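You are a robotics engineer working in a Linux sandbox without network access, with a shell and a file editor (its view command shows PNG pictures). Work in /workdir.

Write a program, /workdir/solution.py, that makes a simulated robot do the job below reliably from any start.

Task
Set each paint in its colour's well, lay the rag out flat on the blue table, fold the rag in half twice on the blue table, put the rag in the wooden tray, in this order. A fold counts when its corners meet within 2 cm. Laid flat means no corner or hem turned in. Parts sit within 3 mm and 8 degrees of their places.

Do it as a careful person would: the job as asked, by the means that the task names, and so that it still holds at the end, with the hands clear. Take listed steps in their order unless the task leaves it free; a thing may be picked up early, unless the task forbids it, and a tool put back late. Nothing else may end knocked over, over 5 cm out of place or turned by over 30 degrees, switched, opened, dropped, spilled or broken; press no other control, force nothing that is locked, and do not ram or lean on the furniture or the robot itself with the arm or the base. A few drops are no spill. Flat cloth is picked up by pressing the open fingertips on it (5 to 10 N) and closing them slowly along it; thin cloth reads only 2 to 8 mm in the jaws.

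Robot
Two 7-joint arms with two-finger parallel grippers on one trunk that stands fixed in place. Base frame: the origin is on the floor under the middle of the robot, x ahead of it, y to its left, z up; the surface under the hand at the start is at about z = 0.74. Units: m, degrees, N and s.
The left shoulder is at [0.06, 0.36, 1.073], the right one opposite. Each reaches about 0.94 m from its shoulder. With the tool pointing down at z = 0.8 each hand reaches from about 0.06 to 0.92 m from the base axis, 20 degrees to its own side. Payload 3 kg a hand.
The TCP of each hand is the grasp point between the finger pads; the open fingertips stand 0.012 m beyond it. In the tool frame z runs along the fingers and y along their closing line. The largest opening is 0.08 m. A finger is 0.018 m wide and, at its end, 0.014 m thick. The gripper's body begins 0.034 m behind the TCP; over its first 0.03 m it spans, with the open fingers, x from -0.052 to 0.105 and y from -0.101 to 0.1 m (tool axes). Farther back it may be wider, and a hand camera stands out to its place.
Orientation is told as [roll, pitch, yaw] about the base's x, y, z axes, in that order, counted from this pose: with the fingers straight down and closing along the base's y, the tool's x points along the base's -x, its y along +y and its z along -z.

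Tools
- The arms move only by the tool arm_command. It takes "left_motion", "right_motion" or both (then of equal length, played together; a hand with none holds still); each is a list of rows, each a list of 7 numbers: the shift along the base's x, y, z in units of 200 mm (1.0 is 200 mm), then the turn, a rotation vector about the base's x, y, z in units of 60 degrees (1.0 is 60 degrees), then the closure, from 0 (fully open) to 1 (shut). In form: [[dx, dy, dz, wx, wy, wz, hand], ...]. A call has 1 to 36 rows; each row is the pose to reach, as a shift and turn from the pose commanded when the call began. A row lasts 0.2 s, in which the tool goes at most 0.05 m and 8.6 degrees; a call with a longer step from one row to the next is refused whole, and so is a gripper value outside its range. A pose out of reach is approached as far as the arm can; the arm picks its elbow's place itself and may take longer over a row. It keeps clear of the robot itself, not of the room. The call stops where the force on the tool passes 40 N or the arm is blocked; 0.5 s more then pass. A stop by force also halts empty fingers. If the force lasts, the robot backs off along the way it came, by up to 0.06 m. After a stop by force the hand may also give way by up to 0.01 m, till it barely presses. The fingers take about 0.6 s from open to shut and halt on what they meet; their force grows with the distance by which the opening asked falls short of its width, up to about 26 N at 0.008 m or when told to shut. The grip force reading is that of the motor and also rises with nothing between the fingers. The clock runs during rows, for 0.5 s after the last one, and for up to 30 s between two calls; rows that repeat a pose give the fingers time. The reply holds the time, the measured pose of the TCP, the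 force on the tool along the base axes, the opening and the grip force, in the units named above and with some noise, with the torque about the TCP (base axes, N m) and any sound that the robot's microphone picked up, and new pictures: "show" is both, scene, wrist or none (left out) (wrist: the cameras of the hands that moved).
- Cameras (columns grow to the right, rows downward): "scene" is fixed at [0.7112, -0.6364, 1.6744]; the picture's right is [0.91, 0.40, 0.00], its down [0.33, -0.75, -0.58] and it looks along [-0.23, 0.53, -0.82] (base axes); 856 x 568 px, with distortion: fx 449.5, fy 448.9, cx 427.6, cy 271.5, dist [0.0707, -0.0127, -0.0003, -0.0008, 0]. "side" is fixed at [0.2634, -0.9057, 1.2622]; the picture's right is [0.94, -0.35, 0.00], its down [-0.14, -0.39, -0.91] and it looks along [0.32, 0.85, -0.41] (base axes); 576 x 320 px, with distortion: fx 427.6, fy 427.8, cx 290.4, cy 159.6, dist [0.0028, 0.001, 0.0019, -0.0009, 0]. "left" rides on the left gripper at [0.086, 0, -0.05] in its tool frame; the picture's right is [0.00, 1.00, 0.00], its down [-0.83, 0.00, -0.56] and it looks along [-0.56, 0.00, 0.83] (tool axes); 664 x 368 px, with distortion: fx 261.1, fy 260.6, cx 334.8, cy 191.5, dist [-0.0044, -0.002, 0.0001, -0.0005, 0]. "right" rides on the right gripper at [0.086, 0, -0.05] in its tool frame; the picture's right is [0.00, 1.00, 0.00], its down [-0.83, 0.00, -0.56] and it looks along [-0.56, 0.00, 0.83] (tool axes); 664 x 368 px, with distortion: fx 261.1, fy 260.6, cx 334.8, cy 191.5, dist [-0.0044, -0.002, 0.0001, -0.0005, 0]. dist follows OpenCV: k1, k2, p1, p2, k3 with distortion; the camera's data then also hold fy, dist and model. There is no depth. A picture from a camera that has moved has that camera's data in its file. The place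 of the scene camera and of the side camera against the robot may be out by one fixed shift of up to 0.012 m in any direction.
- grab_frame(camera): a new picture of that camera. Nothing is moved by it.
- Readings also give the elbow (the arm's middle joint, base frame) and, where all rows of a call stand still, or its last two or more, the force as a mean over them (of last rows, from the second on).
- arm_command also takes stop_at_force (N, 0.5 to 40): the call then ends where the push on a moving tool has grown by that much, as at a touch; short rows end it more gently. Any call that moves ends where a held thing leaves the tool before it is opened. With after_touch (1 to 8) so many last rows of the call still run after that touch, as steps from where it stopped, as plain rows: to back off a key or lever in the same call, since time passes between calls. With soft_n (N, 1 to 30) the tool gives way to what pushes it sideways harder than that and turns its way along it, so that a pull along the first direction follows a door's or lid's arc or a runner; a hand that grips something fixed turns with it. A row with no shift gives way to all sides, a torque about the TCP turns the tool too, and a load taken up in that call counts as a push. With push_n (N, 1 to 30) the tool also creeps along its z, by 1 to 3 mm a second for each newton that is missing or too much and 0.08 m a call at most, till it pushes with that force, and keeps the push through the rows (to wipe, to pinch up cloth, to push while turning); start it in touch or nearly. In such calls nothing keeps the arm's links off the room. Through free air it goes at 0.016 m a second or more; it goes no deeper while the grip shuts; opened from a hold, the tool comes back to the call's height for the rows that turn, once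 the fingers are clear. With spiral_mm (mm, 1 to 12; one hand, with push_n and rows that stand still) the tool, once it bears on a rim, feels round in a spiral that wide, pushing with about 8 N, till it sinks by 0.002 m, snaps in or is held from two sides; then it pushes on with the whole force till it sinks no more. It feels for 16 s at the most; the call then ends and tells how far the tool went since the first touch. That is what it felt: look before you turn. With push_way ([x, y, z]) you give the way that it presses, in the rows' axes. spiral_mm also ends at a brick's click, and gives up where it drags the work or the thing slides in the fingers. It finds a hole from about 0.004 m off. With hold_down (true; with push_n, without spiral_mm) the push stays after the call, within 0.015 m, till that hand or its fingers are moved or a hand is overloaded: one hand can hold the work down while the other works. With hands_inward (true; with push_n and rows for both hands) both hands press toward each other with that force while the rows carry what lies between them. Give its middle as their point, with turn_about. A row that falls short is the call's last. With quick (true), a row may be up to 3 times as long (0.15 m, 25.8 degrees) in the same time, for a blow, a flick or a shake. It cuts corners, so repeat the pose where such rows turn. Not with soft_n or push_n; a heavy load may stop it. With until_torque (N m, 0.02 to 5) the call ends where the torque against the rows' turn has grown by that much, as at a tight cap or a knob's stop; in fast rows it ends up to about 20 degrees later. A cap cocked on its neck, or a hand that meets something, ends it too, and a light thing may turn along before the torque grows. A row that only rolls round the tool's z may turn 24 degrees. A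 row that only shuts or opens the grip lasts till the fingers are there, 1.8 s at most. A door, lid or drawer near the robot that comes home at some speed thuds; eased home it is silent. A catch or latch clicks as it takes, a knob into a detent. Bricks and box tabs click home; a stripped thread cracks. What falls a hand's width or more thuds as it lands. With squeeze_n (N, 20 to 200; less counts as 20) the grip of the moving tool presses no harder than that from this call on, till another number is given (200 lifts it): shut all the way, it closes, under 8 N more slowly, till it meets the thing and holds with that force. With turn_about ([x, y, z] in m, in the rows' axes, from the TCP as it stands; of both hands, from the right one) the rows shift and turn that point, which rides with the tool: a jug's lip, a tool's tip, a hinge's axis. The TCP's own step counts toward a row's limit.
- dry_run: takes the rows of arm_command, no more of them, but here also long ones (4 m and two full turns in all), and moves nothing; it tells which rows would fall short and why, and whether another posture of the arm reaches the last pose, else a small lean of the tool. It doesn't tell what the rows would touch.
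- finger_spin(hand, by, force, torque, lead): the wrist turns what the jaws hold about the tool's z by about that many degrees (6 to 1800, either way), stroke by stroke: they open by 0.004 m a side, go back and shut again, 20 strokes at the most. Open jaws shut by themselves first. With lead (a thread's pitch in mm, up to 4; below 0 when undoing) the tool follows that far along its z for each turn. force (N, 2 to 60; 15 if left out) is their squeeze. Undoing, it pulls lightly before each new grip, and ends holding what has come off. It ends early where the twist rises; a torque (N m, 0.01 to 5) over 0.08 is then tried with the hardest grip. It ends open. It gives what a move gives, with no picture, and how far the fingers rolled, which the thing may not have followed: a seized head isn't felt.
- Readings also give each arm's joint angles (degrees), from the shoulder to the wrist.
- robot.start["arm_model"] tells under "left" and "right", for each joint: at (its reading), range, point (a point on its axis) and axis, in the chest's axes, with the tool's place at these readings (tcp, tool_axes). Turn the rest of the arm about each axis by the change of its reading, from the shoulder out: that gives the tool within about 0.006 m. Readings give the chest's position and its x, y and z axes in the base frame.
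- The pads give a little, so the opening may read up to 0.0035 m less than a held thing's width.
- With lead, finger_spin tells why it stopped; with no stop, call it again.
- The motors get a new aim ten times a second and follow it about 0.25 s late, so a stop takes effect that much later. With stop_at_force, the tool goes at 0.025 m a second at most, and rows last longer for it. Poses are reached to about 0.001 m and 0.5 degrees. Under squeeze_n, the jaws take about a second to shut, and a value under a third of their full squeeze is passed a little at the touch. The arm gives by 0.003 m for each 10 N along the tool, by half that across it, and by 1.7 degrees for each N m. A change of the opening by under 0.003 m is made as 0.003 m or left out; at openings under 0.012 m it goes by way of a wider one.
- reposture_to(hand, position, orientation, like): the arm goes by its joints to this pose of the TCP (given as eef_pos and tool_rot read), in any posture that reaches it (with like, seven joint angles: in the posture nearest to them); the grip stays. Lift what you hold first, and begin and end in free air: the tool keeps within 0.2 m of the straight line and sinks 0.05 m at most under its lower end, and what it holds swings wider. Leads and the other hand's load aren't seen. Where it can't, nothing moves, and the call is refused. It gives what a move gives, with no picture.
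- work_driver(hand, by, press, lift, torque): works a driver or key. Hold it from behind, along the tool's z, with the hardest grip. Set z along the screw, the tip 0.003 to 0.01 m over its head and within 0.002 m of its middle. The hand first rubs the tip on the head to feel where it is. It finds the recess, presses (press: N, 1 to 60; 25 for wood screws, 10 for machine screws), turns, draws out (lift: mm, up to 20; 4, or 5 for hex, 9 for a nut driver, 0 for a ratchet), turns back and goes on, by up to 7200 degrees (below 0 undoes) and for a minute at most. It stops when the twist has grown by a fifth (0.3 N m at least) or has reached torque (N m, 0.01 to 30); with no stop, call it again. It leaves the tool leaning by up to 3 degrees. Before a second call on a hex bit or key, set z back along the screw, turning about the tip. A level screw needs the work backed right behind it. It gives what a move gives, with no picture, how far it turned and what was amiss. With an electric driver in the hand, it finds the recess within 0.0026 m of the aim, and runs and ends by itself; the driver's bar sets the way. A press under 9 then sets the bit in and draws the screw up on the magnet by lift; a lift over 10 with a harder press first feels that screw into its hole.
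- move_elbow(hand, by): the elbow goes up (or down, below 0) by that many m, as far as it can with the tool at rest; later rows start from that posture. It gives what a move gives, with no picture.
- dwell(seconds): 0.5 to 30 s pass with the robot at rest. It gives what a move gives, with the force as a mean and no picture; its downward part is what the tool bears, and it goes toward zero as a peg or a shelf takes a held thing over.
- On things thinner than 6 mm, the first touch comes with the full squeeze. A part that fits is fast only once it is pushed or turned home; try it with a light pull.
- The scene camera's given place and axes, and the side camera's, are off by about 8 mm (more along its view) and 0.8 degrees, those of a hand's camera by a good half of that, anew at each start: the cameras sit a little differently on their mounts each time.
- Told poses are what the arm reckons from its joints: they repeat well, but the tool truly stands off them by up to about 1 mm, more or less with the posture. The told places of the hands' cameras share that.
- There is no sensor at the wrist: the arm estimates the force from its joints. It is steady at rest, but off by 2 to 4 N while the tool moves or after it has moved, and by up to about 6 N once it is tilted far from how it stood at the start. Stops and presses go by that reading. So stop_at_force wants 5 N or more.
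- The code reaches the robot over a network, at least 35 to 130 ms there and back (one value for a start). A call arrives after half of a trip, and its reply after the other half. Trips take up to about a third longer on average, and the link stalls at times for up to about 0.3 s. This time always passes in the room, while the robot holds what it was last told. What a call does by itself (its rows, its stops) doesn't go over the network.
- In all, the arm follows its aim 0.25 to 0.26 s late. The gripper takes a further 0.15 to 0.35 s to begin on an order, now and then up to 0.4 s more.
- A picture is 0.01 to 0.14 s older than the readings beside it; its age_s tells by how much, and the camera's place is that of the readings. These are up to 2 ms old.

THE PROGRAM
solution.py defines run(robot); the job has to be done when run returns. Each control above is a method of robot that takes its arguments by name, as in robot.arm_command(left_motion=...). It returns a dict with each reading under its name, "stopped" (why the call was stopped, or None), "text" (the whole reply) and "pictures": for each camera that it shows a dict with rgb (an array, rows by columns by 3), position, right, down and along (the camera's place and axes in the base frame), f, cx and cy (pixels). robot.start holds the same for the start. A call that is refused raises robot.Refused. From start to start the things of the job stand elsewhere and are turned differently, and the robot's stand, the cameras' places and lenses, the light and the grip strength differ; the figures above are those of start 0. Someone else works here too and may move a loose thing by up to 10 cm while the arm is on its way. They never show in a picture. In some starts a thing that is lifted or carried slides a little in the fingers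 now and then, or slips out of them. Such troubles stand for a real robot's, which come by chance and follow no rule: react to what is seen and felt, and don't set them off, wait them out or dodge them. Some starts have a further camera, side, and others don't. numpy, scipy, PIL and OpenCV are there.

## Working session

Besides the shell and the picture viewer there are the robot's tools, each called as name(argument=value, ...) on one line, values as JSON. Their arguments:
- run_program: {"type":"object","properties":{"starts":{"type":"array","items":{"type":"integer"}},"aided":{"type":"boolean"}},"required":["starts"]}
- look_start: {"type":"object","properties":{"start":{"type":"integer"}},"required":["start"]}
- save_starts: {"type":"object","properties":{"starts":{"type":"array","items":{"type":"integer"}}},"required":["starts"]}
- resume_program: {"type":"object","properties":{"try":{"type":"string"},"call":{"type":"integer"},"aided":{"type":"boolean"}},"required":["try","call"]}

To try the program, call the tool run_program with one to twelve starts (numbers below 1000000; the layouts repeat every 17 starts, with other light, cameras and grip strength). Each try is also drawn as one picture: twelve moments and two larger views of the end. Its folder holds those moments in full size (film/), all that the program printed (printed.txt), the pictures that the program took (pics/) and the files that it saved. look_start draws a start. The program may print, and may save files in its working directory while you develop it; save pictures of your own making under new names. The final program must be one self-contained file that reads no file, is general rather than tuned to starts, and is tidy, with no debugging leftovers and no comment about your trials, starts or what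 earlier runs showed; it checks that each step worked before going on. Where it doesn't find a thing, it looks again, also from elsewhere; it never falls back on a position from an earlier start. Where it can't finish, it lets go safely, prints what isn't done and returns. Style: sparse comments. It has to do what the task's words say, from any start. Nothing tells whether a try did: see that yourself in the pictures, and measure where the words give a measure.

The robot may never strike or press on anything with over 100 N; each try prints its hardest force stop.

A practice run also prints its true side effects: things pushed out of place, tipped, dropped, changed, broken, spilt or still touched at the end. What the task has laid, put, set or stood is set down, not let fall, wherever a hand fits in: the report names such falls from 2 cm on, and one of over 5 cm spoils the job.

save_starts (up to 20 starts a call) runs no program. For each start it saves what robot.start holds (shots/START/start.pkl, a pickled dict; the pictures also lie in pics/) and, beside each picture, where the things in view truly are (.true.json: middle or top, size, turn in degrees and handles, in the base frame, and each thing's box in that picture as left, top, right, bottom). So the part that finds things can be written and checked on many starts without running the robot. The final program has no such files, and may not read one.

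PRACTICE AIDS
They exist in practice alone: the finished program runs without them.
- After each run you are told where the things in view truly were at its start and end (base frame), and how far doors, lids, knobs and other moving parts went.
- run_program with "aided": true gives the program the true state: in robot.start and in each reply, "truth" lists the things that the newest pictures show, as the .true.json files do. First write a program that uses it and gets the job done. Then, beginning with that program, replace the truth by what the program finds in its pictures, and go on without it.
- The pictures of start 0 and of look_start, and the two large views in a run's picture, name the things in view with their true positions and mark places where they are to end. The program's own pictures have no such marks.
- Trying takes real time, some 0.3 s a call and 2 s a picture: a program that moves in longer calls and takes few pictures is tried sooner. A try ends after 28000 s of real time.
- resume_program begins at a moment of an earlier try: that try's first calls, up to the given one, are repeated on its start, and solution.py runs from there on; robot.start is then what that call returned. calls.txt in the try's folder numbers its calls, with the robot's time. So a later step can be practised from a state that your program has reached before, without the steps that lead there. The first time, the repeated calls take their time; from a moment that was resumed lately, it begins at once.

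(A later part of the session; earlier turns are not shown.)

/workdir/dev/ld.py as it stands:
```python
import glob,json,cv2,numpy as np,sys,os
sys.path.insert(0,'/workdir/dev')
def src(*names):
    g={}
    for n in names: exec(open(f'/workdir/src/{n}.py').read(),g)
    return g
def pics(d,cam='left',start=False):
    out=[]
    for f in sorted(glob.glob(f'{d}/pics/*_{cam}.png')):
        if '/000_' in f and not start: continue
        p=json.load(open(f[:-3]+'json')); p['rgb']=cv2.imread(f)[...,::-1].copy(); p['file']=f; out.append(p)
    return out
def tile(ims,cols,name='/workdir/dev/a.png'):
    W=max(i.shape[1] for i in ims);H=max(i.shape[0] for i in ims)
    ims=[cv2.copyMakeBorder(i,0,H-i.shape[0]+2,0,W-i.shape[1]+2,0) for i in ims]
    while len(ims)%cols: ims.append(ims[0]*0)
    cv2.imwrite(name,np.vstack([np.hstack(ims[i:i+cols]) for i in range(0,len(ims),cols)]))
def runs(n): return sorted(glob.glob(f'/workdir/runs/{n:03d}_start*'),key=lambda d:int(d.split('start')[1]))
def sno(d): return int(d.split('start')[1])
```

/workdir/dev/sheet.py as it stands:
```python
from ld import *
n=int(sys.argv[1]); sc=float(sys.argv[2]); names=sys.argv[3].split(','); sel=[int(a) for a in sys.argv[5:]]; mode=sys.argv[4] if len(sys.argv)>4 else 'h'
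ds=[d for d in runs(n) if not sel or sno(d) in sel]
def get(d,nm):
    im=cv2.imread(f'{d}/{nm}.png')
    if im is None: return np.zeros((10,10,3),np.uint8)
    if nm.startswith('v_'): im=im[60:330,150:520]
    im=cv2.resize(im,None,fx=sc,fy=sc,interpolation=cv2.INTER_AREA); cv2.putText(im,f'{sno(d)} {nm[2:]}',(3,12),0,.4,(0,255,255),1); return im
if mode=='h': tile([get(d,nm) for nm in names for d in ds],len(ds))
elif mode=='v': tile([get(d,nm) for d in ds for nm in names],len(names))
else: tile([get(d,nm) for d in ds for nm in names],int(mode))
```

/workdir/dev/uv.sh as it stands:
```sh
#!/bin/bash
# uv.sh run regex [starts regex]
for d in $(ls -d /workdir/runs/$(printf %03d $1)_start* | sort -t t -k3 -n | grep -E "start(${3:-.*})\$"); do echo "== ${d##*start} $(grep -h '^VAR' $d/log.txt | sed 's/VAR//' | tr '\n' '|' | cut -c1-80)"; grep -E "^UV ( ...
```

run_program(starts=[6,23,40,57,74,91,108,125,142,159,176,193], aided=true)

```text
start 6: the program ran to its end; ended at 196 s after 144 calls; force stops 0; side effects: cloth tray was pushed out of place; picture: runs/046_start6/film.png
truly, at the start (base frame, m): enamel palette middle [0.499, 0.372, 0.745], turned 59.0 degrees; paint pan middle [0.314, 0.455, 0.751], turned -86.0 degrees; paint pan middle [0.321, 0.362, 0.751], turned -81.0 degrees; paint pan middle [0.307, 0.547, 0.751], turned -91.0 degrees; paint pan middle [0.31, 0.501, 0.751], turned -81.0 degrees; paint pan middle [0.317, 0.408, 0.751], turned -91.0 degrees; rag middle [0.467, 0.144, 0.75], its own corners [[0.326, 0.244, 0.741], [0.329, 0.07, 0.744], [0.614, 0.023, 0.741], [0.604, 0.235, 0.741]], 59% lying open; blue table top [0.595, 0.14, 0.74], turned 90.0 degrees; cloth tray top [0.512, -0.154, 0.745], turned -74.0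 degrees; wooden tray middle [0.512, -0.154, 0.755], turned -74.0 degrees; grey paint tray middle [0.314, 0.455, 0.745], turned -86.0 degrees
truly, at the end (base frame, m): enamel palette middle [0.499, 0.372, 0.745], turned 59.0 degrees; paint pan middle [0.314, 0.455, 0.751], turned -86.0 degrees; paint pan middle [0.321, 0.362, 0.751], turned -81.0 degrees; paint pan middle [0.307, 0.547, 0.751], turned -91.0 degrees; paint pan middle [0.31, 0.501, 0.751], turned -81.0 degrees; paint pan middle [0.317, 0.408, 0.751], turned -91.0 degrees; rag middle [0.472, -0.421, 0.759], its own corners [[0.535, -0.326, 0.751], [0.542, -0.378, 0.778], [0.533, -0.342, 0.761], [0.551, -0.345, 0.746]], 21% lying open; blue table top [0.595, 0.14, 0.74], turned 90.0 degrees; cloth tray top [0.5, -0.418, 0.745], turned -90.0 degrees; wooden tray middle [0.5, -0.418, 0.755], turned -90.0 degrees; grey paint tray middle [0.314, 0.455, 0.745], turned -86.0 degrees

start 23: the program ran to its end; ended at 194 s after 148 calls; force stops 0; side effects: cloth tray was pushed out of place; picture: runs/046_start23/film.png
truly, at the start (base frame, m): enamel palette middle [0.499, 0.372, 0.745], turned 59.0 degrees; paint pan middle [0.314, 0.455, 0.751], turned -86.0 degrees; paint pan middle [0.32, 0.362, 0.751], turned -81.0 degrees; paint pan middle [0.307, 0.548, 0.751], turned -91.0 degrees; paint pan middle [0.31, 0.501, 0.751], turned -81.0 degrees; paint pan middle [0.317, 0.409, 0.751], turned -91.0 degrees; rag middle [0.467, 0.144, 0.75], its own corners [[0.325, 0.244, 0.741], [0.329, 0.07, 0.744], [0.614, 0.023, 0.741], [0.604, 0.236, 0.741]], 59% lying open; blue table top [0.595, 0.14, 0.74], turned 90.0 degrees; cloth tray top [0.512, -0.154, 0.745], turned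 -74.0 degrees; wooden tray middle [0.512, -0.154, 0.755], turned -74.0 degrees; grey paint tray middle [0.314, 0.455, 0.745], turned -86.0 degrees
truly, at the end (base frame, m): enamel palette middle [0.499, 0.372, 0.745], turned 59.0 degrees; paint pan middle [0.314, 0.455, 0.751], turned -86.0 degrees; paint pan middle [0.32, 0.362, 0.751], turned -81.0 degrees; paint pan middle [0.307, 0.548, 0.751], turned -91.0 degrees; paint pan middle [0.31, 0.501, 0.751], turned -81.0 degrees; paint pan middle [0.317, 0.409, 0.751], turned -91.0 degrees; rag middle [0.491, -0.433, 0.752], its own corners [[0.562, -0.335, 0.751], [0.562, -0.393, 0.766], [0.556, -0.36, 0.765], [0.563, -0.354, 0.748]], 27% lying open; blue table top [0.595, 0.14, 0.74], turned 90.0 degrees; cloth tray top [0.501, -0.418, 0.745], turned -90.0 degrees; wooden tray middle [0.501, -0.418, 0.755], turned -90.0 degrees; grey paint tray middle [0.314, 0.455, 0.745], turned -86.0 degrees

start 40: the program ran to its end; ended at 190 s after 148 calls; force stops 0; side effects: cloth tray was pushed out of place; picture: runs/046_start40/film.png
truly, at the start (base frame, m): enamel palette middle [0.499, 0.372, 0.745], turned 59.0 degrees; paint pan middle [0.314, 0.455, 0.751], turned -86.0 degrees; paint pan middle [0.32, 0.362, 0.751], turned -81.0 degrees; paint pan middle [0.307, 0.548, 0.751], turned -91.0 degrees; paint pan middle [0.31, 0.501, 0.751], turned -81.0 degrees; paint pan middle [0.317, 0.409, 0.751], turned -91.0 degrees; rag middle [0.467, 0.144, 0.75], its own corners [[0.325, 0.244, 0.741], [0.329, 0.07, 0.744], [0.614, 0.023, 0.741], [0.604, 0.236, 0.741]], 59% lying open; blue table top [0.595, 0.14, 0.74], turned 90.0 degrees; cloth tray top [0.512, -0.154, 0.745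], turned -74.0 degrees; wooden tray middle [0.512, -0.154, 0.755], turned -74.0 degrees; grey paint tray middle [0.314, 0.455, 0.745], turned -86.0 degrees
truly, at the end (base frame, m): enamel palette middle [0.499, 0.372, 0.745], turned 59.0 degrees; paint pan middle [0.314, 0.455, 0.751], turned -86.0 degrees; paint pan middle [0.32, 0.362, 0.751], turned -81.0 degrees; paint pan middle [0.307, 0.548, 0.751], turned -91.0 degrees; paint pan middle [0.31, 0.501, 0.751], turned -81.0 degrees; paint pan middle [0.317, 0.409, 0.751], turned -91.0 degrees; rag middle [0.47, -0.416, 0.759], its own corners [[0.494, -0.313, 0.749], [0.538, -0.375, 0.772], [0.514, -0.319, 0.755], [0.543, -0.34, 0.746]], 21% lying open; blue table top [0.595, 0.14, 0.74], turned 90.0 degrees; cloth tray top [0.501, -0.418, 0.745], turned -90.0 degrees; wooden tray middle [0.501, -0.418, 0.755], turned -90.0 degrees; grey paint tray middle [0.314, 0.455, 0.745], turned -86.0 degrees

start 57: the program ran to its end; ended at 188 s after 144 calls; force stops 0; side effects: cloth tray was pushed out of place; picture: runs/046_start57/film.png
truly, at the start (base frame, m): enamel palette middle [0.499, 0.372, 0.745], turned 59.0 degrees; paint pan middle [0.314, 0.455, 0.751], turned -86.0 degrees; paint pan middle [0.321, 0.362, 0.751], turned -81.0 degrees; paint pan middle [0.307, 0.547, 0.751], turned -91.0 degrees; paint pan middle [0.31, 0.501, 0.751], turned -81.0 degrees; paint pan middle [0.317, 0.408, 0.751], turned -91.0 degrees; rag middle [0.467, 0.144, 0.75], its own corners [[0.326, 0.244, 0.741], [0.329, 0.07, 0.744], [0.614, 0.023, 0.741], [0.604, 0.235, 0.741]], 59% lying open; blue table top [0.595, 0.14, 0.74], turned 90.0 degrees; cloth tray top [0.512, -0.154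, 0.745], turned -74.0 degrees; wooden tray middle [0.512, -0.154, 0.755], turned -74.0 degrees; grey paint tray middle [0.314, 0.455, 0.745], turned -86.0 degrees
truly, at the end (base frame, m): enamel palette middle [0.499, 0.372, 0.745], turned 59.0 degrees; paint pan middle [0.314, 0.455, 0.751], turned -86.0 degrees; paint pan middle [0.321, 0.362, 0.751], turned -81.0 degrees; paint pan middle [0.307, 0.547, 0.751], turned -91.0 degrees; paint pan middle [0.31, 0.501, 0.751], turned -81.0 degrees; paint pan middle [0.317, 0.408, 0.751], turned -91.0 degrees; rag middle [0.489, -0.432, 0.751], its own corners [[0.56, -0.347, 0.752], [0.574, -0.39, 0.767], [0.574, -0.362, 0.764], [0.565, -0.376, 0.748]], 27% lying open; blue table top [0.595, 0.14, 0.74], turned 90.0 degrees; cloth tray top [0.499, -0.419, 0.745], turned -90.0 degrees; wooden tray middle [0.499, -0.419, 0.755], turned -90.0 degrees; grey paint tray middle [0.314, 0.455, 0.745], turned -86.0 degrees

start 74: the program ran to its end; ended at 197 s after 144 calls; force stops 0; side effects: cloth tray was pushed out of place; picture: runs/046_start74/film.png
truly, at the start (base frame, m): enamel palette middle [0.499, 0.372, 0.745], turned 59.0 degrees; paint pan middle [0.314, 0.455, 0.751], turned -86.0 degrees; paint pan middle [0.321, 0.362, 0.751], turned -81.0 degrees; paint pan middle [0.307, 0.547, 0.751], turned -91.0 degrees; paint pan middle [0.31, 0.501, 0.751], turned -81.0 degrees; paint pan middle [0.317, 0.408, 0.751], turned -91.0 degrees; rag middle [0.467, 0.144, 0.75], its own corners [[0.326, 0.244, 0.741], [0.329, 0.07, 0.744], [0.614, 0.023, 0.741], [0.604, 0.235, 0.741]], 59% lying open; blue table top [0.595, 0.14, 0.74], turned 90.0 degrees; cloth tray top [0.512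, -0.154, 0.745], turned -74.0 degrees; wooden tray middle [0.512, -0.154, 0.755], turned -74.0 degrees; grey paint tray middle [0.314, 0.455, 0.745], turned -86.0 degrees
truly, at the end (base frame, m): enamel palette middle [0.499, 0.372, 0.745], turned 59.0 degrees; paint pan middle [0.314, 0.455, 0.751], turned -86.0 degrees; paint pan middle [0.321, 0.362, 0.751], turned -81.0 degrees; paint pan middle [0.307, 0.547, 0.751], turned -91.0 degrees; paint pan middle [0.31, 0.501, 0.751], turned -81.0 degrees; paint pan middle [0.317, 0.408, 0.751], turned -91.0 degrees; rag middle [0.467, -0.424, 0.761], its own corners [[0.517, -0.329, 0.747], [0.525, -0.351, 0.77], [0.511, -0.324, 0.753], [0.525, -0.348, 0.75]], 20% lying open; blue table top [0.595, 0.14, 0.74], turned 90.0 degrees; cloth tray top [0.501, -0.419, 0.745], turned -90.0 degrees; wooden tray middle [0.501, -0.419, 0.755], turned -90.0 degrees; grey paint tray middle [0.314, 0.455, 0.745], turned -86.0 degrees

start 91: the program ran to its end; ended at 199 s after 148 calls; force stops 0; side effects: cloth tray was pushed out of place; picture: runs/046_start91/film.png
truly, at the start (base frame, m): enamel palette middle [0.499, 0.372, 0.745], turned 59.0 degrees; paint pan middle [0.314, 0.455, 0.751], turned -86.0 degrees; paint pan middle [0.32, 0.362, 0.751], turned -81.0 degrees; paint pan middle [0.307, 0.548, 0.751], turned -91.0 degrees; paint pan middle [0.31, 0.501, 0.751], turned -81.0 degrees; paint pan middle [0.317, 0.409, 0.751], turned -91.0 degrees; rag middle [0.467, 0.144, 0.75], its own corners [[0.325, 0.244, 0.741], [0.329, 0.07, 0.744], [0.614, 0.023, 0.741], [0.604, 0.236, 0.741]], 59% lying open; blue table top [0.595, 0.14, 0.74], turned 90.0 degrees; cloth tray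 top [0.512, -0.154, 0.745], turned -74.0 degrees; wooden tray middle [0.512, -0.154, 0.755], turned -74.0 degrees; grey paint tray middle [0.314, 0.455, 0.745], turned -86.0 degrees
truly, at the end (base frame, m): enamel palette middle [0.499, 0.372, 0.745], turned 59.0 degrees; paint pan middle [0.314, 0.455, 0.751], turned -86.0 degrees; paint pan middle [0.32, 0.362, 0.751], turned -81.0 degrees; paint pan middle [0.307, 0.548, 0.751], turned -91.0 degrees; paint pan middle [0.31, 0.501, 0.751], turned -81.0 degrees; paint pan middle [0.317, 0.409, 0.751], turned -91.0 degrees; rag middle [0.485, -0.414, 0.751], its own corners [[0.574, -0.333, 0.751], [0.561, -0.381, 0.762], [0.566, -0.352, 0.762], [0.577, -0.354, 0.746]], 28% lying open; blue table top [0.595, 0.14, 0.74], turned 90.0 degrees; cloth tray top [0.5, -0.418, 0.745], turned -90.0 degrees; wooden tray middle [0.5, -0.418, 0.755], turned -90.0 degrees; grey paint tray middle [0.314, 0.455, 0.745], turned -86.0 degrees

start 108: the program ran to its end; ended at 197 s after 145 calls; force stops 0; side effects: cloth tray was pushed out of place; picture: runs/046_start108/film.png
truly, at the start (base frame, m): enamel palette middle [0.499, 0.372, 0.745], turned 59.0 degrees; paint pan middle [0.314, 0.455, 0.751], turned -86.0 degrees; paint pan middle [0.32, 0.362, 0.751], turned -81.0 degrees; paint pan middle [0.307, 0.548, 0.751], turned -91.0 degrees; paint pan middle [0.31, 0.501, 0.751], turned -81.0 degrees; paint pan middle [0.317, 0.409, 0.751], turned -91.0 degrees; rag middle [0.467, 0.144, 0.75], its own corners [[0.325, 0.244, 0.741], [0.329, 0.07, 0.744], [0.614, 0.023, 0.741], [0.604, 0.236, 0.741]], 59% lying open; blue table top [0.595, 0.14, 0.74], turned 90.0 degrees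; cloth tray top [0.512, -0.154, 0.745], turned -74.0 degrees; wooden tray middle [0.512, -0.154, 0.755], turned -74.0 degrees; grey paint tray middle [0.314, 0.455, 0.745], turned -86.0 degrees
truly, at the end (base frame, m): enamel palette middle [0.499, 0.372, 0.745], turned 59.0 degrees; paint pan middle [0.314, 0.455, 0.751], turned -86.0 degrees; paint pan middle [0.32, 0.362, 0.751], turned -81.0 degrees; paint pan middle [0.307, 0.548, 0.751], turned -91.0 degrees; paint pan middle [0.31, 0.501, 0.751], turned -81.0 degrees; paint pan middle [0.317, 0.409, 0.751], turned -91.0 degrees; rag middle [0.474, -0.424, 0.762], its own corners [[0.528, -0.331, 0.747], [0.543, -0.363, 0.774], [0.534, -0.339, 0.758], [0.537, -0.347, 0.746]], 19% lying open; blue table top [0.595, 0.14, 0.74], turned 90.0 degrees; cloth tray top [0.5, -0.419, 0.745], turned -90.0 degrees; wooden tray middle [0.5, -0.419, 0.755], turned -90.0 degrees; grey paint tray middle [0.314, 0.455, 0.745], turned -86.0 degrees

start 125: the program ran to its end; ended at 197 s after 149 calls; force stops 0; side effects: cloth tray was pushed out of place; picture: runs/046_start125/film.png
truly, at the start (base frame, m): enamel palette middle [0.499, 0.372, 0.745], turned 59.0 degrees; paint pan middle [0.314, 0.455, 0.751], turned -86.0 degrees; paint pan middle [0.32, 0.362, 0.751], turned -81.0 degrees; paint pan middle [0.307, 0.548, 0.751], turned -91.0 degrees; paint pan middle [0.31, 0.501, 0.751], turned -81.0 degrees; paint pan middle [0.317, 0.409, 0.751], turned -91.0 degrees; rag middle [0.467, 0.144, 0.75], its own corners [[0.325, 0.244, 0.741], [0.329, 0.07, 0.744], [0.614, 0.023, 0.741], [0.604, 0.236, 0.741]], 59% lying open; blue table top [0.595, 0.14, 0.74], turned 90.0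 degrees; cloth tray top [0.512, -0.154, 0.745], turned -74.0 degrees; wooden tray middle [0.512, -0.154, 0.755], turned -74.0 degrees; grey paint tray middle [0.314, 0.455, 0.745], turned -86.0 degrees
truly, at the end (base frame, m): enamel palette middle [0.499, 0.372, 0.745], turned 59.0 degrees; paint pan middle [0.314, 0.455, 0.751], turned -86.0 degrees; paint pan middle [0.32, 0.362, 0.751], turned -81.0 degrees; paint pan middle [0.307, 0.548, 0.751], turned -91.0 degrees; paint pan middle [0.31, 0.501, 0.751], turned -81.0 degrees; paint pan middle [0.317, 0.409, 0.751], turned -91.0 degrees; rag middle [0.499, -0.431, 0.752], its own corners [[0.579, -0.338, 0.75], [0.569, -0.398, 0.767], [0.57, -0.36, 0.764], [0.581, -0.355, 0.746]], 28% lying open; blue table top [0.595, 0.14, 0.74], turned 90.0 degrees; cloth tray top [0.502, -0.418, 0.745], turned -90.0 degrees; wooden tray middle [0.502, -0.418, 0.755], turned -90.0 degrees; grey paint tray middle [0.314, 0.455, 0.745], turned -86.0 degrees

start 142: the program ran to its end; ended at 199 s after 149 calls; force stops 2, the hardest at 40 N; side effects: cloth tray was pushed out of place; picture: runs/046_start142/film.png
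truly, at the start (base frame, m): enamel palette middle [0.499, 0.372, 0.745], turned 59.0 degrees; paint pan middle [0.314, 0.455, 0.751], turned -86.0 degrees; paint pan middle [0.32, 0.362, 0.751], turned -81.0 degrees; paint pan middle [0.307, 0.548, 0.751], turned -91.0 degrees; paint pan middle [0.31, 0.501, 0.751], turned -81.0 degrees; paint pan middle [0.317, 0.409, 0.751], turned -91.0 degrees; rag middle [0.467, 0.144, 0.75], its own corners [[0.325, 0.244, 0.741], [0.329, 0.07, 0.744], [0.614, 0.023, 0.741], [0.604, 0.236, 0.741]], 59% lying open; blue table top [0.595, 0.14, 0.74], turned 90.0 degrees; cloth tray top [0.512, -0.154, 0.745], turned -74.0 degrees; wooden tray middle [0.512, -0.154, 0.755], turned -74.0 degrees; grey paint tray middle [0.314, 0.455, 0.745], turned -86.0 degrees
truly, at the end (base frame, m): enamel palette middle [0.499, 0.372, 0.745], turned 59.0 degrees; paint pan middle [0.314, 0.455, 0.751], turned -86.0 degrees; paint pan middle [0.32, 0.362, 0.751], turned -81.0 degrees; paint pan middle [0.307, 0.548, 0.751], turned -91.0 degrees; paint pan middle [0.31, 0.501, 0.751], turned -81.0 degrees; paint pan middle [0.317, 0.409, 0.751], turned -91.0 degrees; rag middle [0.47, -0.419, 0.755], its own corners [[0.513, -0.306, 0.749], [0.531, -0.353, 0.758], [0.515, -0.323, 0.763], [0.52, -0.324, 0.747]], 24% lying open; blue table top [0.595, 0.14, 0.74], turned 90.0 degrees; cloth tray top [0.5, -0.418, 0.745], turned -90.0 degrees; wooden tray middle [0.5, -0.418, 0.755], turned -90.0 degrees; grey paint tray middle [0.314, 0.455, 0.745], turned -86.0 degrees

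start 159: the program ran to its end; ended at 188 s after 145 calls; force stops 0; side effects: cloth tray was pushed out of place; picture: runs/046_start159/film.png
truly, at the start (base frame, m): enamel palette middle [0.499, 0.372, 0.745], turned 59.0 degrees; paint pan middle [0.314, 0.455, 0.751], turned -86.0 degrees; paint pan middle [0.32, 0.362, 0.751], turned -81.0 degrees; paint pan middle [0.307, 0.548, 0.751], turned -91.0 degrees; paint pan middle [0.31, 0.501, 0.751], turned -81.0 degrees; paint pan middle [0.317, 0.409, 0.751], turned -91.0 degrees; rag middle [0.467, 0.144, 0.75], its own corners [[0.325, 0.244, 0.741], [0.329, 0.07, 0.744], [0.614, 0.023, 0.741], [0.604, 0.236, 0.741]], 59% lying open; blue table top [0.595, 0.14, 0.74], turned 90.0 degrees; cloth tray top [0.512, -0.154, 0.745], turned -74.0 degrees; wooden tray middle [0.512, -0.154, 0.755], turned -74.0 degrees; grey paint tray middle [0.314, 0.455, 0.745], turned -86.0 degrees
truly, at the end (base frame, m): enamel palette middle [0.499, 0.372, 0.745], turned 59.0 degrees; paint pan middle [0.314, 0.455, 0.751], turned -86.0 degrees; paint pan middle [0.32, 0.362, 0.751], turned -81.0 degrees; paint pan middle [0.307, 0.548, 0.751], turned -91.0 degrees; paint pan middle [0.31, 0.501, 0.751], turned -81.0 degrees; paint pan middle [0.317, 0.409, 0.751], turned -91.0 degrees; rag middle [0.495, -0.44, 0.753], its own corners [[0.57, -0.353, 0.752], [0.571, -0.401, 0.768], [0.567, -0.361, 0.764], [0.574, -0.376, 0.749]], 26% lying open; blue table top [0.595, 0.14, 0.74], turned 90.0 degrees; cloth tray top [0.5, -0.418, 0.745], turned -90.0 degrees; wooden tray middle [0.5, -0.418, 0.755], turned -90.0 degrees; grey paint tray middle [0.314, 0.455, 0.745], turned -86.0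 degrees

start 176: the program ran to its end; ended at 190 s after 145 calls; force stops 0; side effects: cloth tray was pushed out of place; picture: runs/046_start176/film.png
truly, at the start (base frame, m): enamel palette middle [0.499, 0.372, 0.745], turned 59.0 degrees; paint pan middle [0.314, 0.455, 0.751], turned -86.0 degrees; paint pan middle [0.321, 0.362, 0.751], turned -81.0 degrees; paint pan middle [0.307, 0.547, 0.751], turned -91.0 degrees; paint pan middle [0.31, 0.501, 0.751], turned -81.0 degrees; paint pan middle [0.317, 0.408, 0.751], turned -91.0 degrees; rag middle [0.467, 0.144, 0.75], its own corners [[0.326, 0.244, 0.741], [0.329, 0.07, 0.744], [0.614, 0.023, 0.741], [0.604, 0.235, 0.741]], 59% lying open; blue table top [0.595, 0.14, 0.74], turned 90.0 degrees; cloth tray top [0.512, -0.154, 0.745], turned -74.0 degrees; wooden tray middle [0.512, -0.154, 0.755], turned -74.0 degrees; grey paint tray middle [0.314, 0.455, 0.745], turned -86.0 degrees
truly, at the end (base frame, m): enamel palette middle [0.499, 0.372, 0.745], turned 59.0 degrees; paint pan middle [0.314, 0.455, 0.751], turned -86.0 degrees; paint pan middle [0.321, 0.362, 0.751], turned -81.0 degrees; paint pan middle [0.307, 0.547, 0.751], turned -91.0 degrees; paint pan middle [0.31, 0.501, 0.751], turned -81.0 degrees; paint pan middle [0.317, 0.408, 0.751], turned -91.0 degrees; rag middle [0.47, -0.419, 0.761], its own corners [[0.532, -0.327, 0.747], [0.533, -0.353, 0.77], [0.52, -0.327, 0.756], [0.539, -0.347, 0.747]], 20% lying open; blue table top [0.595, 0.14, 0.74], turned 90.0 degrees; cloth tray top [0.501, -0.417, 0.745], turned -90.0 degrees; wooden tray middle [0.501, -0.417, 0.755], turned -90.0 degrees; grey paint tray middle [0.314, 0.455, 0.745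], turned -86.0 degrees

start 193: the program ran to its end; ended at 205 s after 149 calls; force stops 0; side effects: cloth tray was pushed out of place; picture: runs/046_start193/film.png
truly, at the start (base frame, m): enamel palette middle [0.499, 0.372, 0.745], turned 59.0 degrees; paint pan middle [0.314, 0.455, 0.751], turned -86.0 degrees; paint pan middle [0.32, 0.362, 0.751], turned -81.0 degrees; paint pan middle [0.307, 0.548, 0.751], turned -91.0 degrees; paint pan middle [0.31, 0.501, 0.751], turned -81.0 degrees; paint pan middle [0.317, 0.409, 0.751], turned -91.0 degrees; rag middle [0.467, 0.144, 0.75], its own corners [[0.325, 0.244, 0.741], [0.329, 0.07, 0.744], [0.614, 0.023, 0.741], [0.604, 0.236, 0.741]], 59% lying open; blue table top [0.595, 0.14, 0.74], turned 90.0 degrees; cloth tray top [0.512, -0.154, 0.745], turned -74.0 degrees; wooden tray middle [0.512, -0.154, 0.755], turned -74.0 degrees; grey paint tray middle [0.314, 0.455, 0.745], turned -86.0 degrees
truly, at the end (base frame, m): enamel palette middle [0.499, 0.372, 0.745], turned 59.0 degrees; paint pan middle [0.314, 0.455, 0.751], turned -86.0 degrees; paint pan middle [0.32, 0.362, 0.751], turned -81.0 degrees; paint pan middle [0.307, 0.548, 0.751], turned -91.0 degrees; paint pan middle [0.31, 0.501, 0.751], turned -81.0 degrees; paint pan middle [0.317, 0.409, 0.751], turned -91.0 degrees; rag middle [0.488, -0.415, 0.75], its own corners [[0.586, -0.369, 0.755], [0.581, -0.405, 0.764], [0.588, -0.383, 0.76], [0.587, -0.381, 0.746]], 27% lying open; blue table top [0.595, 0.14, 0.74], turned 90.0 degrees; cloth tray top [0.501, -0.417, 0.745], turned -90.0 degrees; wooden tray middle [0.501, -0.417, 0.755], turned -90.0 degrees; grey paint tray middle [0.314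, 0.455, 0.745], turned -86.0 degrees
```

```bash
cd /workdir; dev/uv.sh 46 'F1|F2down|F2open|F2|T' | cut -c1-150; cd dev; python sheet.py 46 0.55 t_F2,t_T 6
```

```text
== 6  0.045 0 R 0 T 0| 164 61|
F1 u [68 74 73 72] v [164 -156 -161 157] z [6 1 3 3] max 324 top 17 gap 256 256
F2down u [11 -41 -42 -6] v [-69 -68 -70 -80] z [7 9 11 4] max 53 top 35 gap 035 042
F2open u [12 -37 -35 -7] v [-71 -62 -69 -83] z [7 24 26 2] max 52 top 33 gap 458 464
F2 u [12 -36 -8 -7] v [-71 -62 -69 -83] z [7 22 22 1] max 50 top 37 gap 458 464
T u [35 42 33 51] v [94 42 78 75] z [11 38 21 6] max 59 top 55 gap 0.08 499
== 23  0.045 0 R 1 T 1| 212 58|
F1 u [70 73 71 73] v [164 -157 -160 153] z [5 1 2 3] max 323 top 16 gap 255 255
 TEXT left row 3 (row 3: the arm would meet the other arm; short by 0.013 m and 0.0 degrees)
F2down u [4 -40 -41 -14] v [-72 -74 -73 -77] z [4 9 14 2] max 46 top 45 gap 035 045
F2open u [1 -55 -55 -14] v [-63 -65 -69 -69] z [6 22 25 1] max 58 top 40 gap 458 456
F2 u [47 12 32 33] v [-65 -67 -64 -72] z [5 23 22 1] max 39 top 42 gap 458 456
T u [62 62 56 63] v [85 27 60 66] z [11 26 25 8] max 59 top 41 gap 0.08 498
== 40  0.045 0 R 2 T 0| 161 64|
F1 u [58 71 72 92] v [170 -147 -169 142] z [7 1 1 8] max 339 top 16 gap 263 255
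F2down u [16 -39 -39 -15] v [-55 -57 -69 -87] z [5 15 24 9] max 60 top 41 gap 042 029
F2open u [17 -46 -33 -16] v [-54 -60 -69 -87] z [6 11 21 9] max 63 top 39 gap 458 0.046
F2 u [21 -31 19 -11] v [-54 -66 -66 -91] z [6 8 14 4] max 53 top 35 gap 458 0.046
T u [-6 38 14 43] v [107 45 101 80] z [9 32 15 6] max 79 top 60 gap 798 499
== 57  0.045 0 R 3 T 1| 213 57|
F1 u [71 75 74 71] v [163 -155 -161 156] z [6 1 3 5] max 323 top 17 gap 264 264
F2down u [10 -39 -39 -9] v [-71 -72 -71 -76] z [7 29 34 2] max 56 top 55 gap 0.004 0.004
F2open u [11 -25 2 -9] v [-71 -80 -88 -78] z [1 21 17 1] max 41 top 48 gap 462 462
F2 u [10 -20 7 -9] v [-71 -79 -83 -78] z [5 24 24 1] max 35 top 30 gap 462 462
T u [60 74 74 65] v [73 30 58 44] z [12 27 24 8] max 47 top 36 gap 0.08 496
== 74  0.045 0 R 4 T 0| 152 73|
F1 u [73 77 74 73] v [163 -156 -161 155] z [8 1 3 8] max 324 top 17 gap 264 264
F2down u [4 -43 -42 -4] v [-75 -69 -74 -74] z [7 47 55 8] max 66 top 71 gap 044 037
F2open u [4 -27 -14 -4] v [-75 -69 -82 -74] z [7 15 17 7] max 33 top 45 gap 462 458
F2 u [4 -27 -14 -4] v [-75 -69 -81 -74] z [7 15 17 7] max 33 top 45 gap 462 458
T u [17 25 11 25] v [91 69 96 72] z [7 30 13 10] max 34 top 54 gap 801 497
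== 91  0.045 0 R 5 T 1| 213 57|
F1 u [69 74 72 71] v [163 -155 -160 155] z [7 1 3 4] max 322 top 17 gap 255 255
 TEXT left row 2 (row 2: the arm would meet the other arm; short by 0.01 m and 0.0 degrees)
F2down u [12 -42 -42 -8] v [-70 -69 -70 -80] z [7 19 21 1] max 56 top 46 gap 036 043
F2open u [11 -57 -57 -8] v [-70 -64 -67 -80] z [7 21 24 1] max 70 top 40 gap 461 464
F2 u [23 -4 11 3] v [-82 -72 -79 -87] z [7 18 17 1] max 31 top 33 gap 461 464
T u [74 61 66 77] v [87 39 68 66] z [11 22 22 6] max 50 top 38 gap 801 502
== 108  0.045 0.002 R 0 T 0| 164 61|
F1 u [70 75 74 73] v [164 -155 -159 154] z [5 1 2 2] max 323 top 17 gap 265 265
 TEXT left row 2 (row 2: the arm would meet the other arm; short by 0.01 m and 0.0 degrees)
F2down u [8 -41 -42 -5] v [-70 -69 -71 -75] z [4 10 11 1] max 50 top 33 gap 0.004 041
F2open u [8 -36 -38 -5] v [-68 -63 -66 -75] z [5 25 28 1] max 51 top 35 gap 457 461
F2 u [9 -30 -5 -5] v [-69 -64 -70 -75] z [5 23 23 1] max 42 top 34 gap 457 461
T u [28 43 34 37] v [89 57 81 73] z [7 34 18 6] max 44 top 61 gap 799 502
== 125  0.045 0.002 R 1 T 1| 212 58|
F1 u [71 74 73 73] v [163 -156 -161 156] z [5 1 2 3] max 324 top 17 gap 265 254
 TEXT left row 2 (row 2: the arm would meet the other arm; short by 0.006 m and 0.0 degrees)
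F2down u [8 -42 -42 -5] v [-71 -73 -73 -76] z [5 10 12 2] max 50 top 43 gap 035 043
F2open u [7 -51 -53 -6] v [-64 -65 -73 -72] z [5 22 24 2] max 63 top 38 gap 0.046 456
F2 u [53 13 35 39] v [-73 -68 -73 -80] z [5 23 21 1] max 43 top 39 gap 0.046 456
T u [79 69 70 81] v [82 22 60 65] z [10 27 24 6] max 63 top 40 gap 0.08 499
== 142  0.045 0.002 R 2 T 0| 168 57|
F1 u [67 73 72 71] v [163 -155 -163 156] z [6 1 2 3] max 326 top 17 gap 255 255
 TEXT left row 2 (row 2: the arm would meet the other arm; short by 0.009 m and 0.0 degrees)
F2down u [9 -41 -41 -3] v [-68 -68 -72 -76] z [6 8 12 3] max 50 top 33 gap 061 041
F2open u [9 -34 -40 -3] v [-68 -66 -66 -76] z [5 26 28 1] max 54 top 37 gap 459 459
F2 u [17 -8 14 5] v [-67 -69 -72 -76] z [4 18 15 1] max 28 top 26 gap 459 459
T u [13 31 15 20] v [114 67 97 96] z [9 18 23 7] max 51 top 53 gap 799 503
== 159  0.045 0.002 R 3 T 1| 213 57|
F1 u [69 74 74 73] v [163 -156 -161 155] z [7 1 3 10] max 324 top 16 gap 255 255
F2down u [6 -38 -38 -6] v [-69 -71 -73 -76] z [7 33 36 10] max 52 top 54 gap 037 045
F2open u [7 -21 12 -5] v [-69 -73 -75 -77] z [1 22 17 1] max 35 top 47 gap 462 465
F2 u [7 -23 14 -5] v [-69 -74 -72 -77] z [5 23 20 3] max 36 top 37 gap 462 465
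T u [70 71 67 74] v [67 19 59 44] z [12 28 24 9] max 50 top 44 gap 798 0.05
== 176  0.045 0.002 R 4 T 0| 167 58|
F1 u [72 74 72 74] v [161 -158 -164 153] z [4 1 3 3] max 325 top 17 gap 265 255
F2down u [7 -44 -44 -6] v [-71 -72 -73 -77] z [5 47 52 2] max 69 top 70 gap 035 039
F2open u [7 -23 7 -6] v [-71 -66 -66 -78] z [4 23 20 1] max 35 top 39 gap 458 458
F2 u [7 -21 7 -6] v [-71 -66 -66 -78] z [4 23 20 1] max 34 top 41 gap 458 458
T u [32 33 20 39] v [93 67 93 73] z [7 30 16 7] max 34 top 67 gap 798 497
== 193  0.045 0.002 R 5 T 1| 212 58|
F1 u [70 73 73 72] v [164 -155 -160 154] z [6 1 3 3] max 323 top 17 gap 255 255
 TEXT left row 2 (row 2: the arm would meet the other arm; short by 0.006 m and 0.0 degrees)
F2down u [6 -41 -42 -4] v [-72 -71 -72 -75] z [6 22 24 3] max 50 top 47 gap 044 043
F2open u [6 -54 -53 -4] v [-72 -71 -75 -75] z [6 12 14 3] max 59 top 39 gap 458 456
F2 u [10 -1 12 0] v [-91 -83 -91 -90] z [1 20 15 1] max 23 top 29 gap 458 456
T u [86 81 88 87] v [51 15 37 39] z [15 24 20 6] max 37 top 35 gap 798 501
```

View /workdir/dev/a.png

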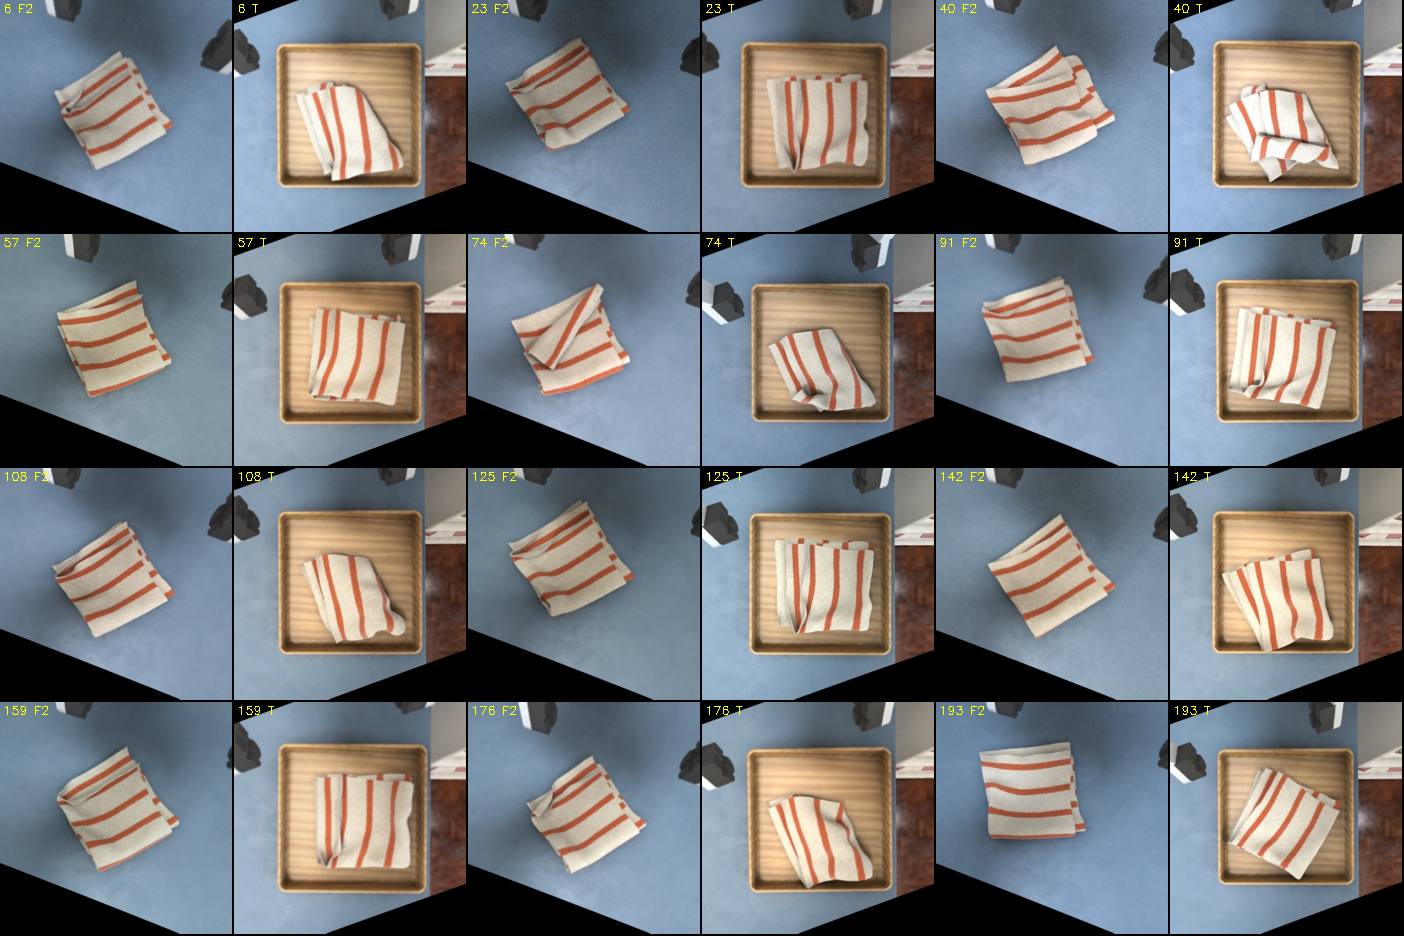

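```bash
cd /workdir; ls; ls src dev; wc -l src/*.py dev/x.py; cat mk.sh
```

```text
dev
mk.sh
pics
runs
shots
solution.py
src
start0
dev:
a.png
b.png
base0.py
c.png
c1.py
crop.py
d.png
dry.py
e1.py
e10.py
e11.py
e12.py
e13.py
e14.py
e15.py
e16.py
e17.py
e18.py
e19.py
e2.py
e20.py
e21.py
e22.py
e23.py
e24.py
e25.py
e26.py
e27.py
e3.py
e4.py
e5.py
e6.py
e6a.py
e7.py
e8.py
e9.py
lay.py
layouts.png
ld.py
lg.sh
m1.py
mont.py
p1.py
q1.py
q2.py
q3.py
q4.py
q5.py
q6.py
q7.py
q8.py
rect.py
sheet.py
spy.py
t1.py
t2.py
t3.py
t4.py
t5.py
t6.py
t7.py
uv.sh
x.py

src:
core.py
paints.py
patch.py
see.py
  188 src/core.py
  222 src/paints.py
   67 src/patch.py
   56 src/see.py
  220 dev/x.py
  753 total
#!/bin/bash
# mk.sh devfile
cd /workdir; cat src/core.py src/see.py src/patch.py src/paints.py $(ls src/table.py src/rag.py src/cloth.py 2>/dev/null) dev/spy.py dev/x.py dev/$1.py > solution.py; python -m pyflakes solution.py 2>/dev/null; python -c "import ast;ast.parse(open('/workdir/solution.py').read())"
```

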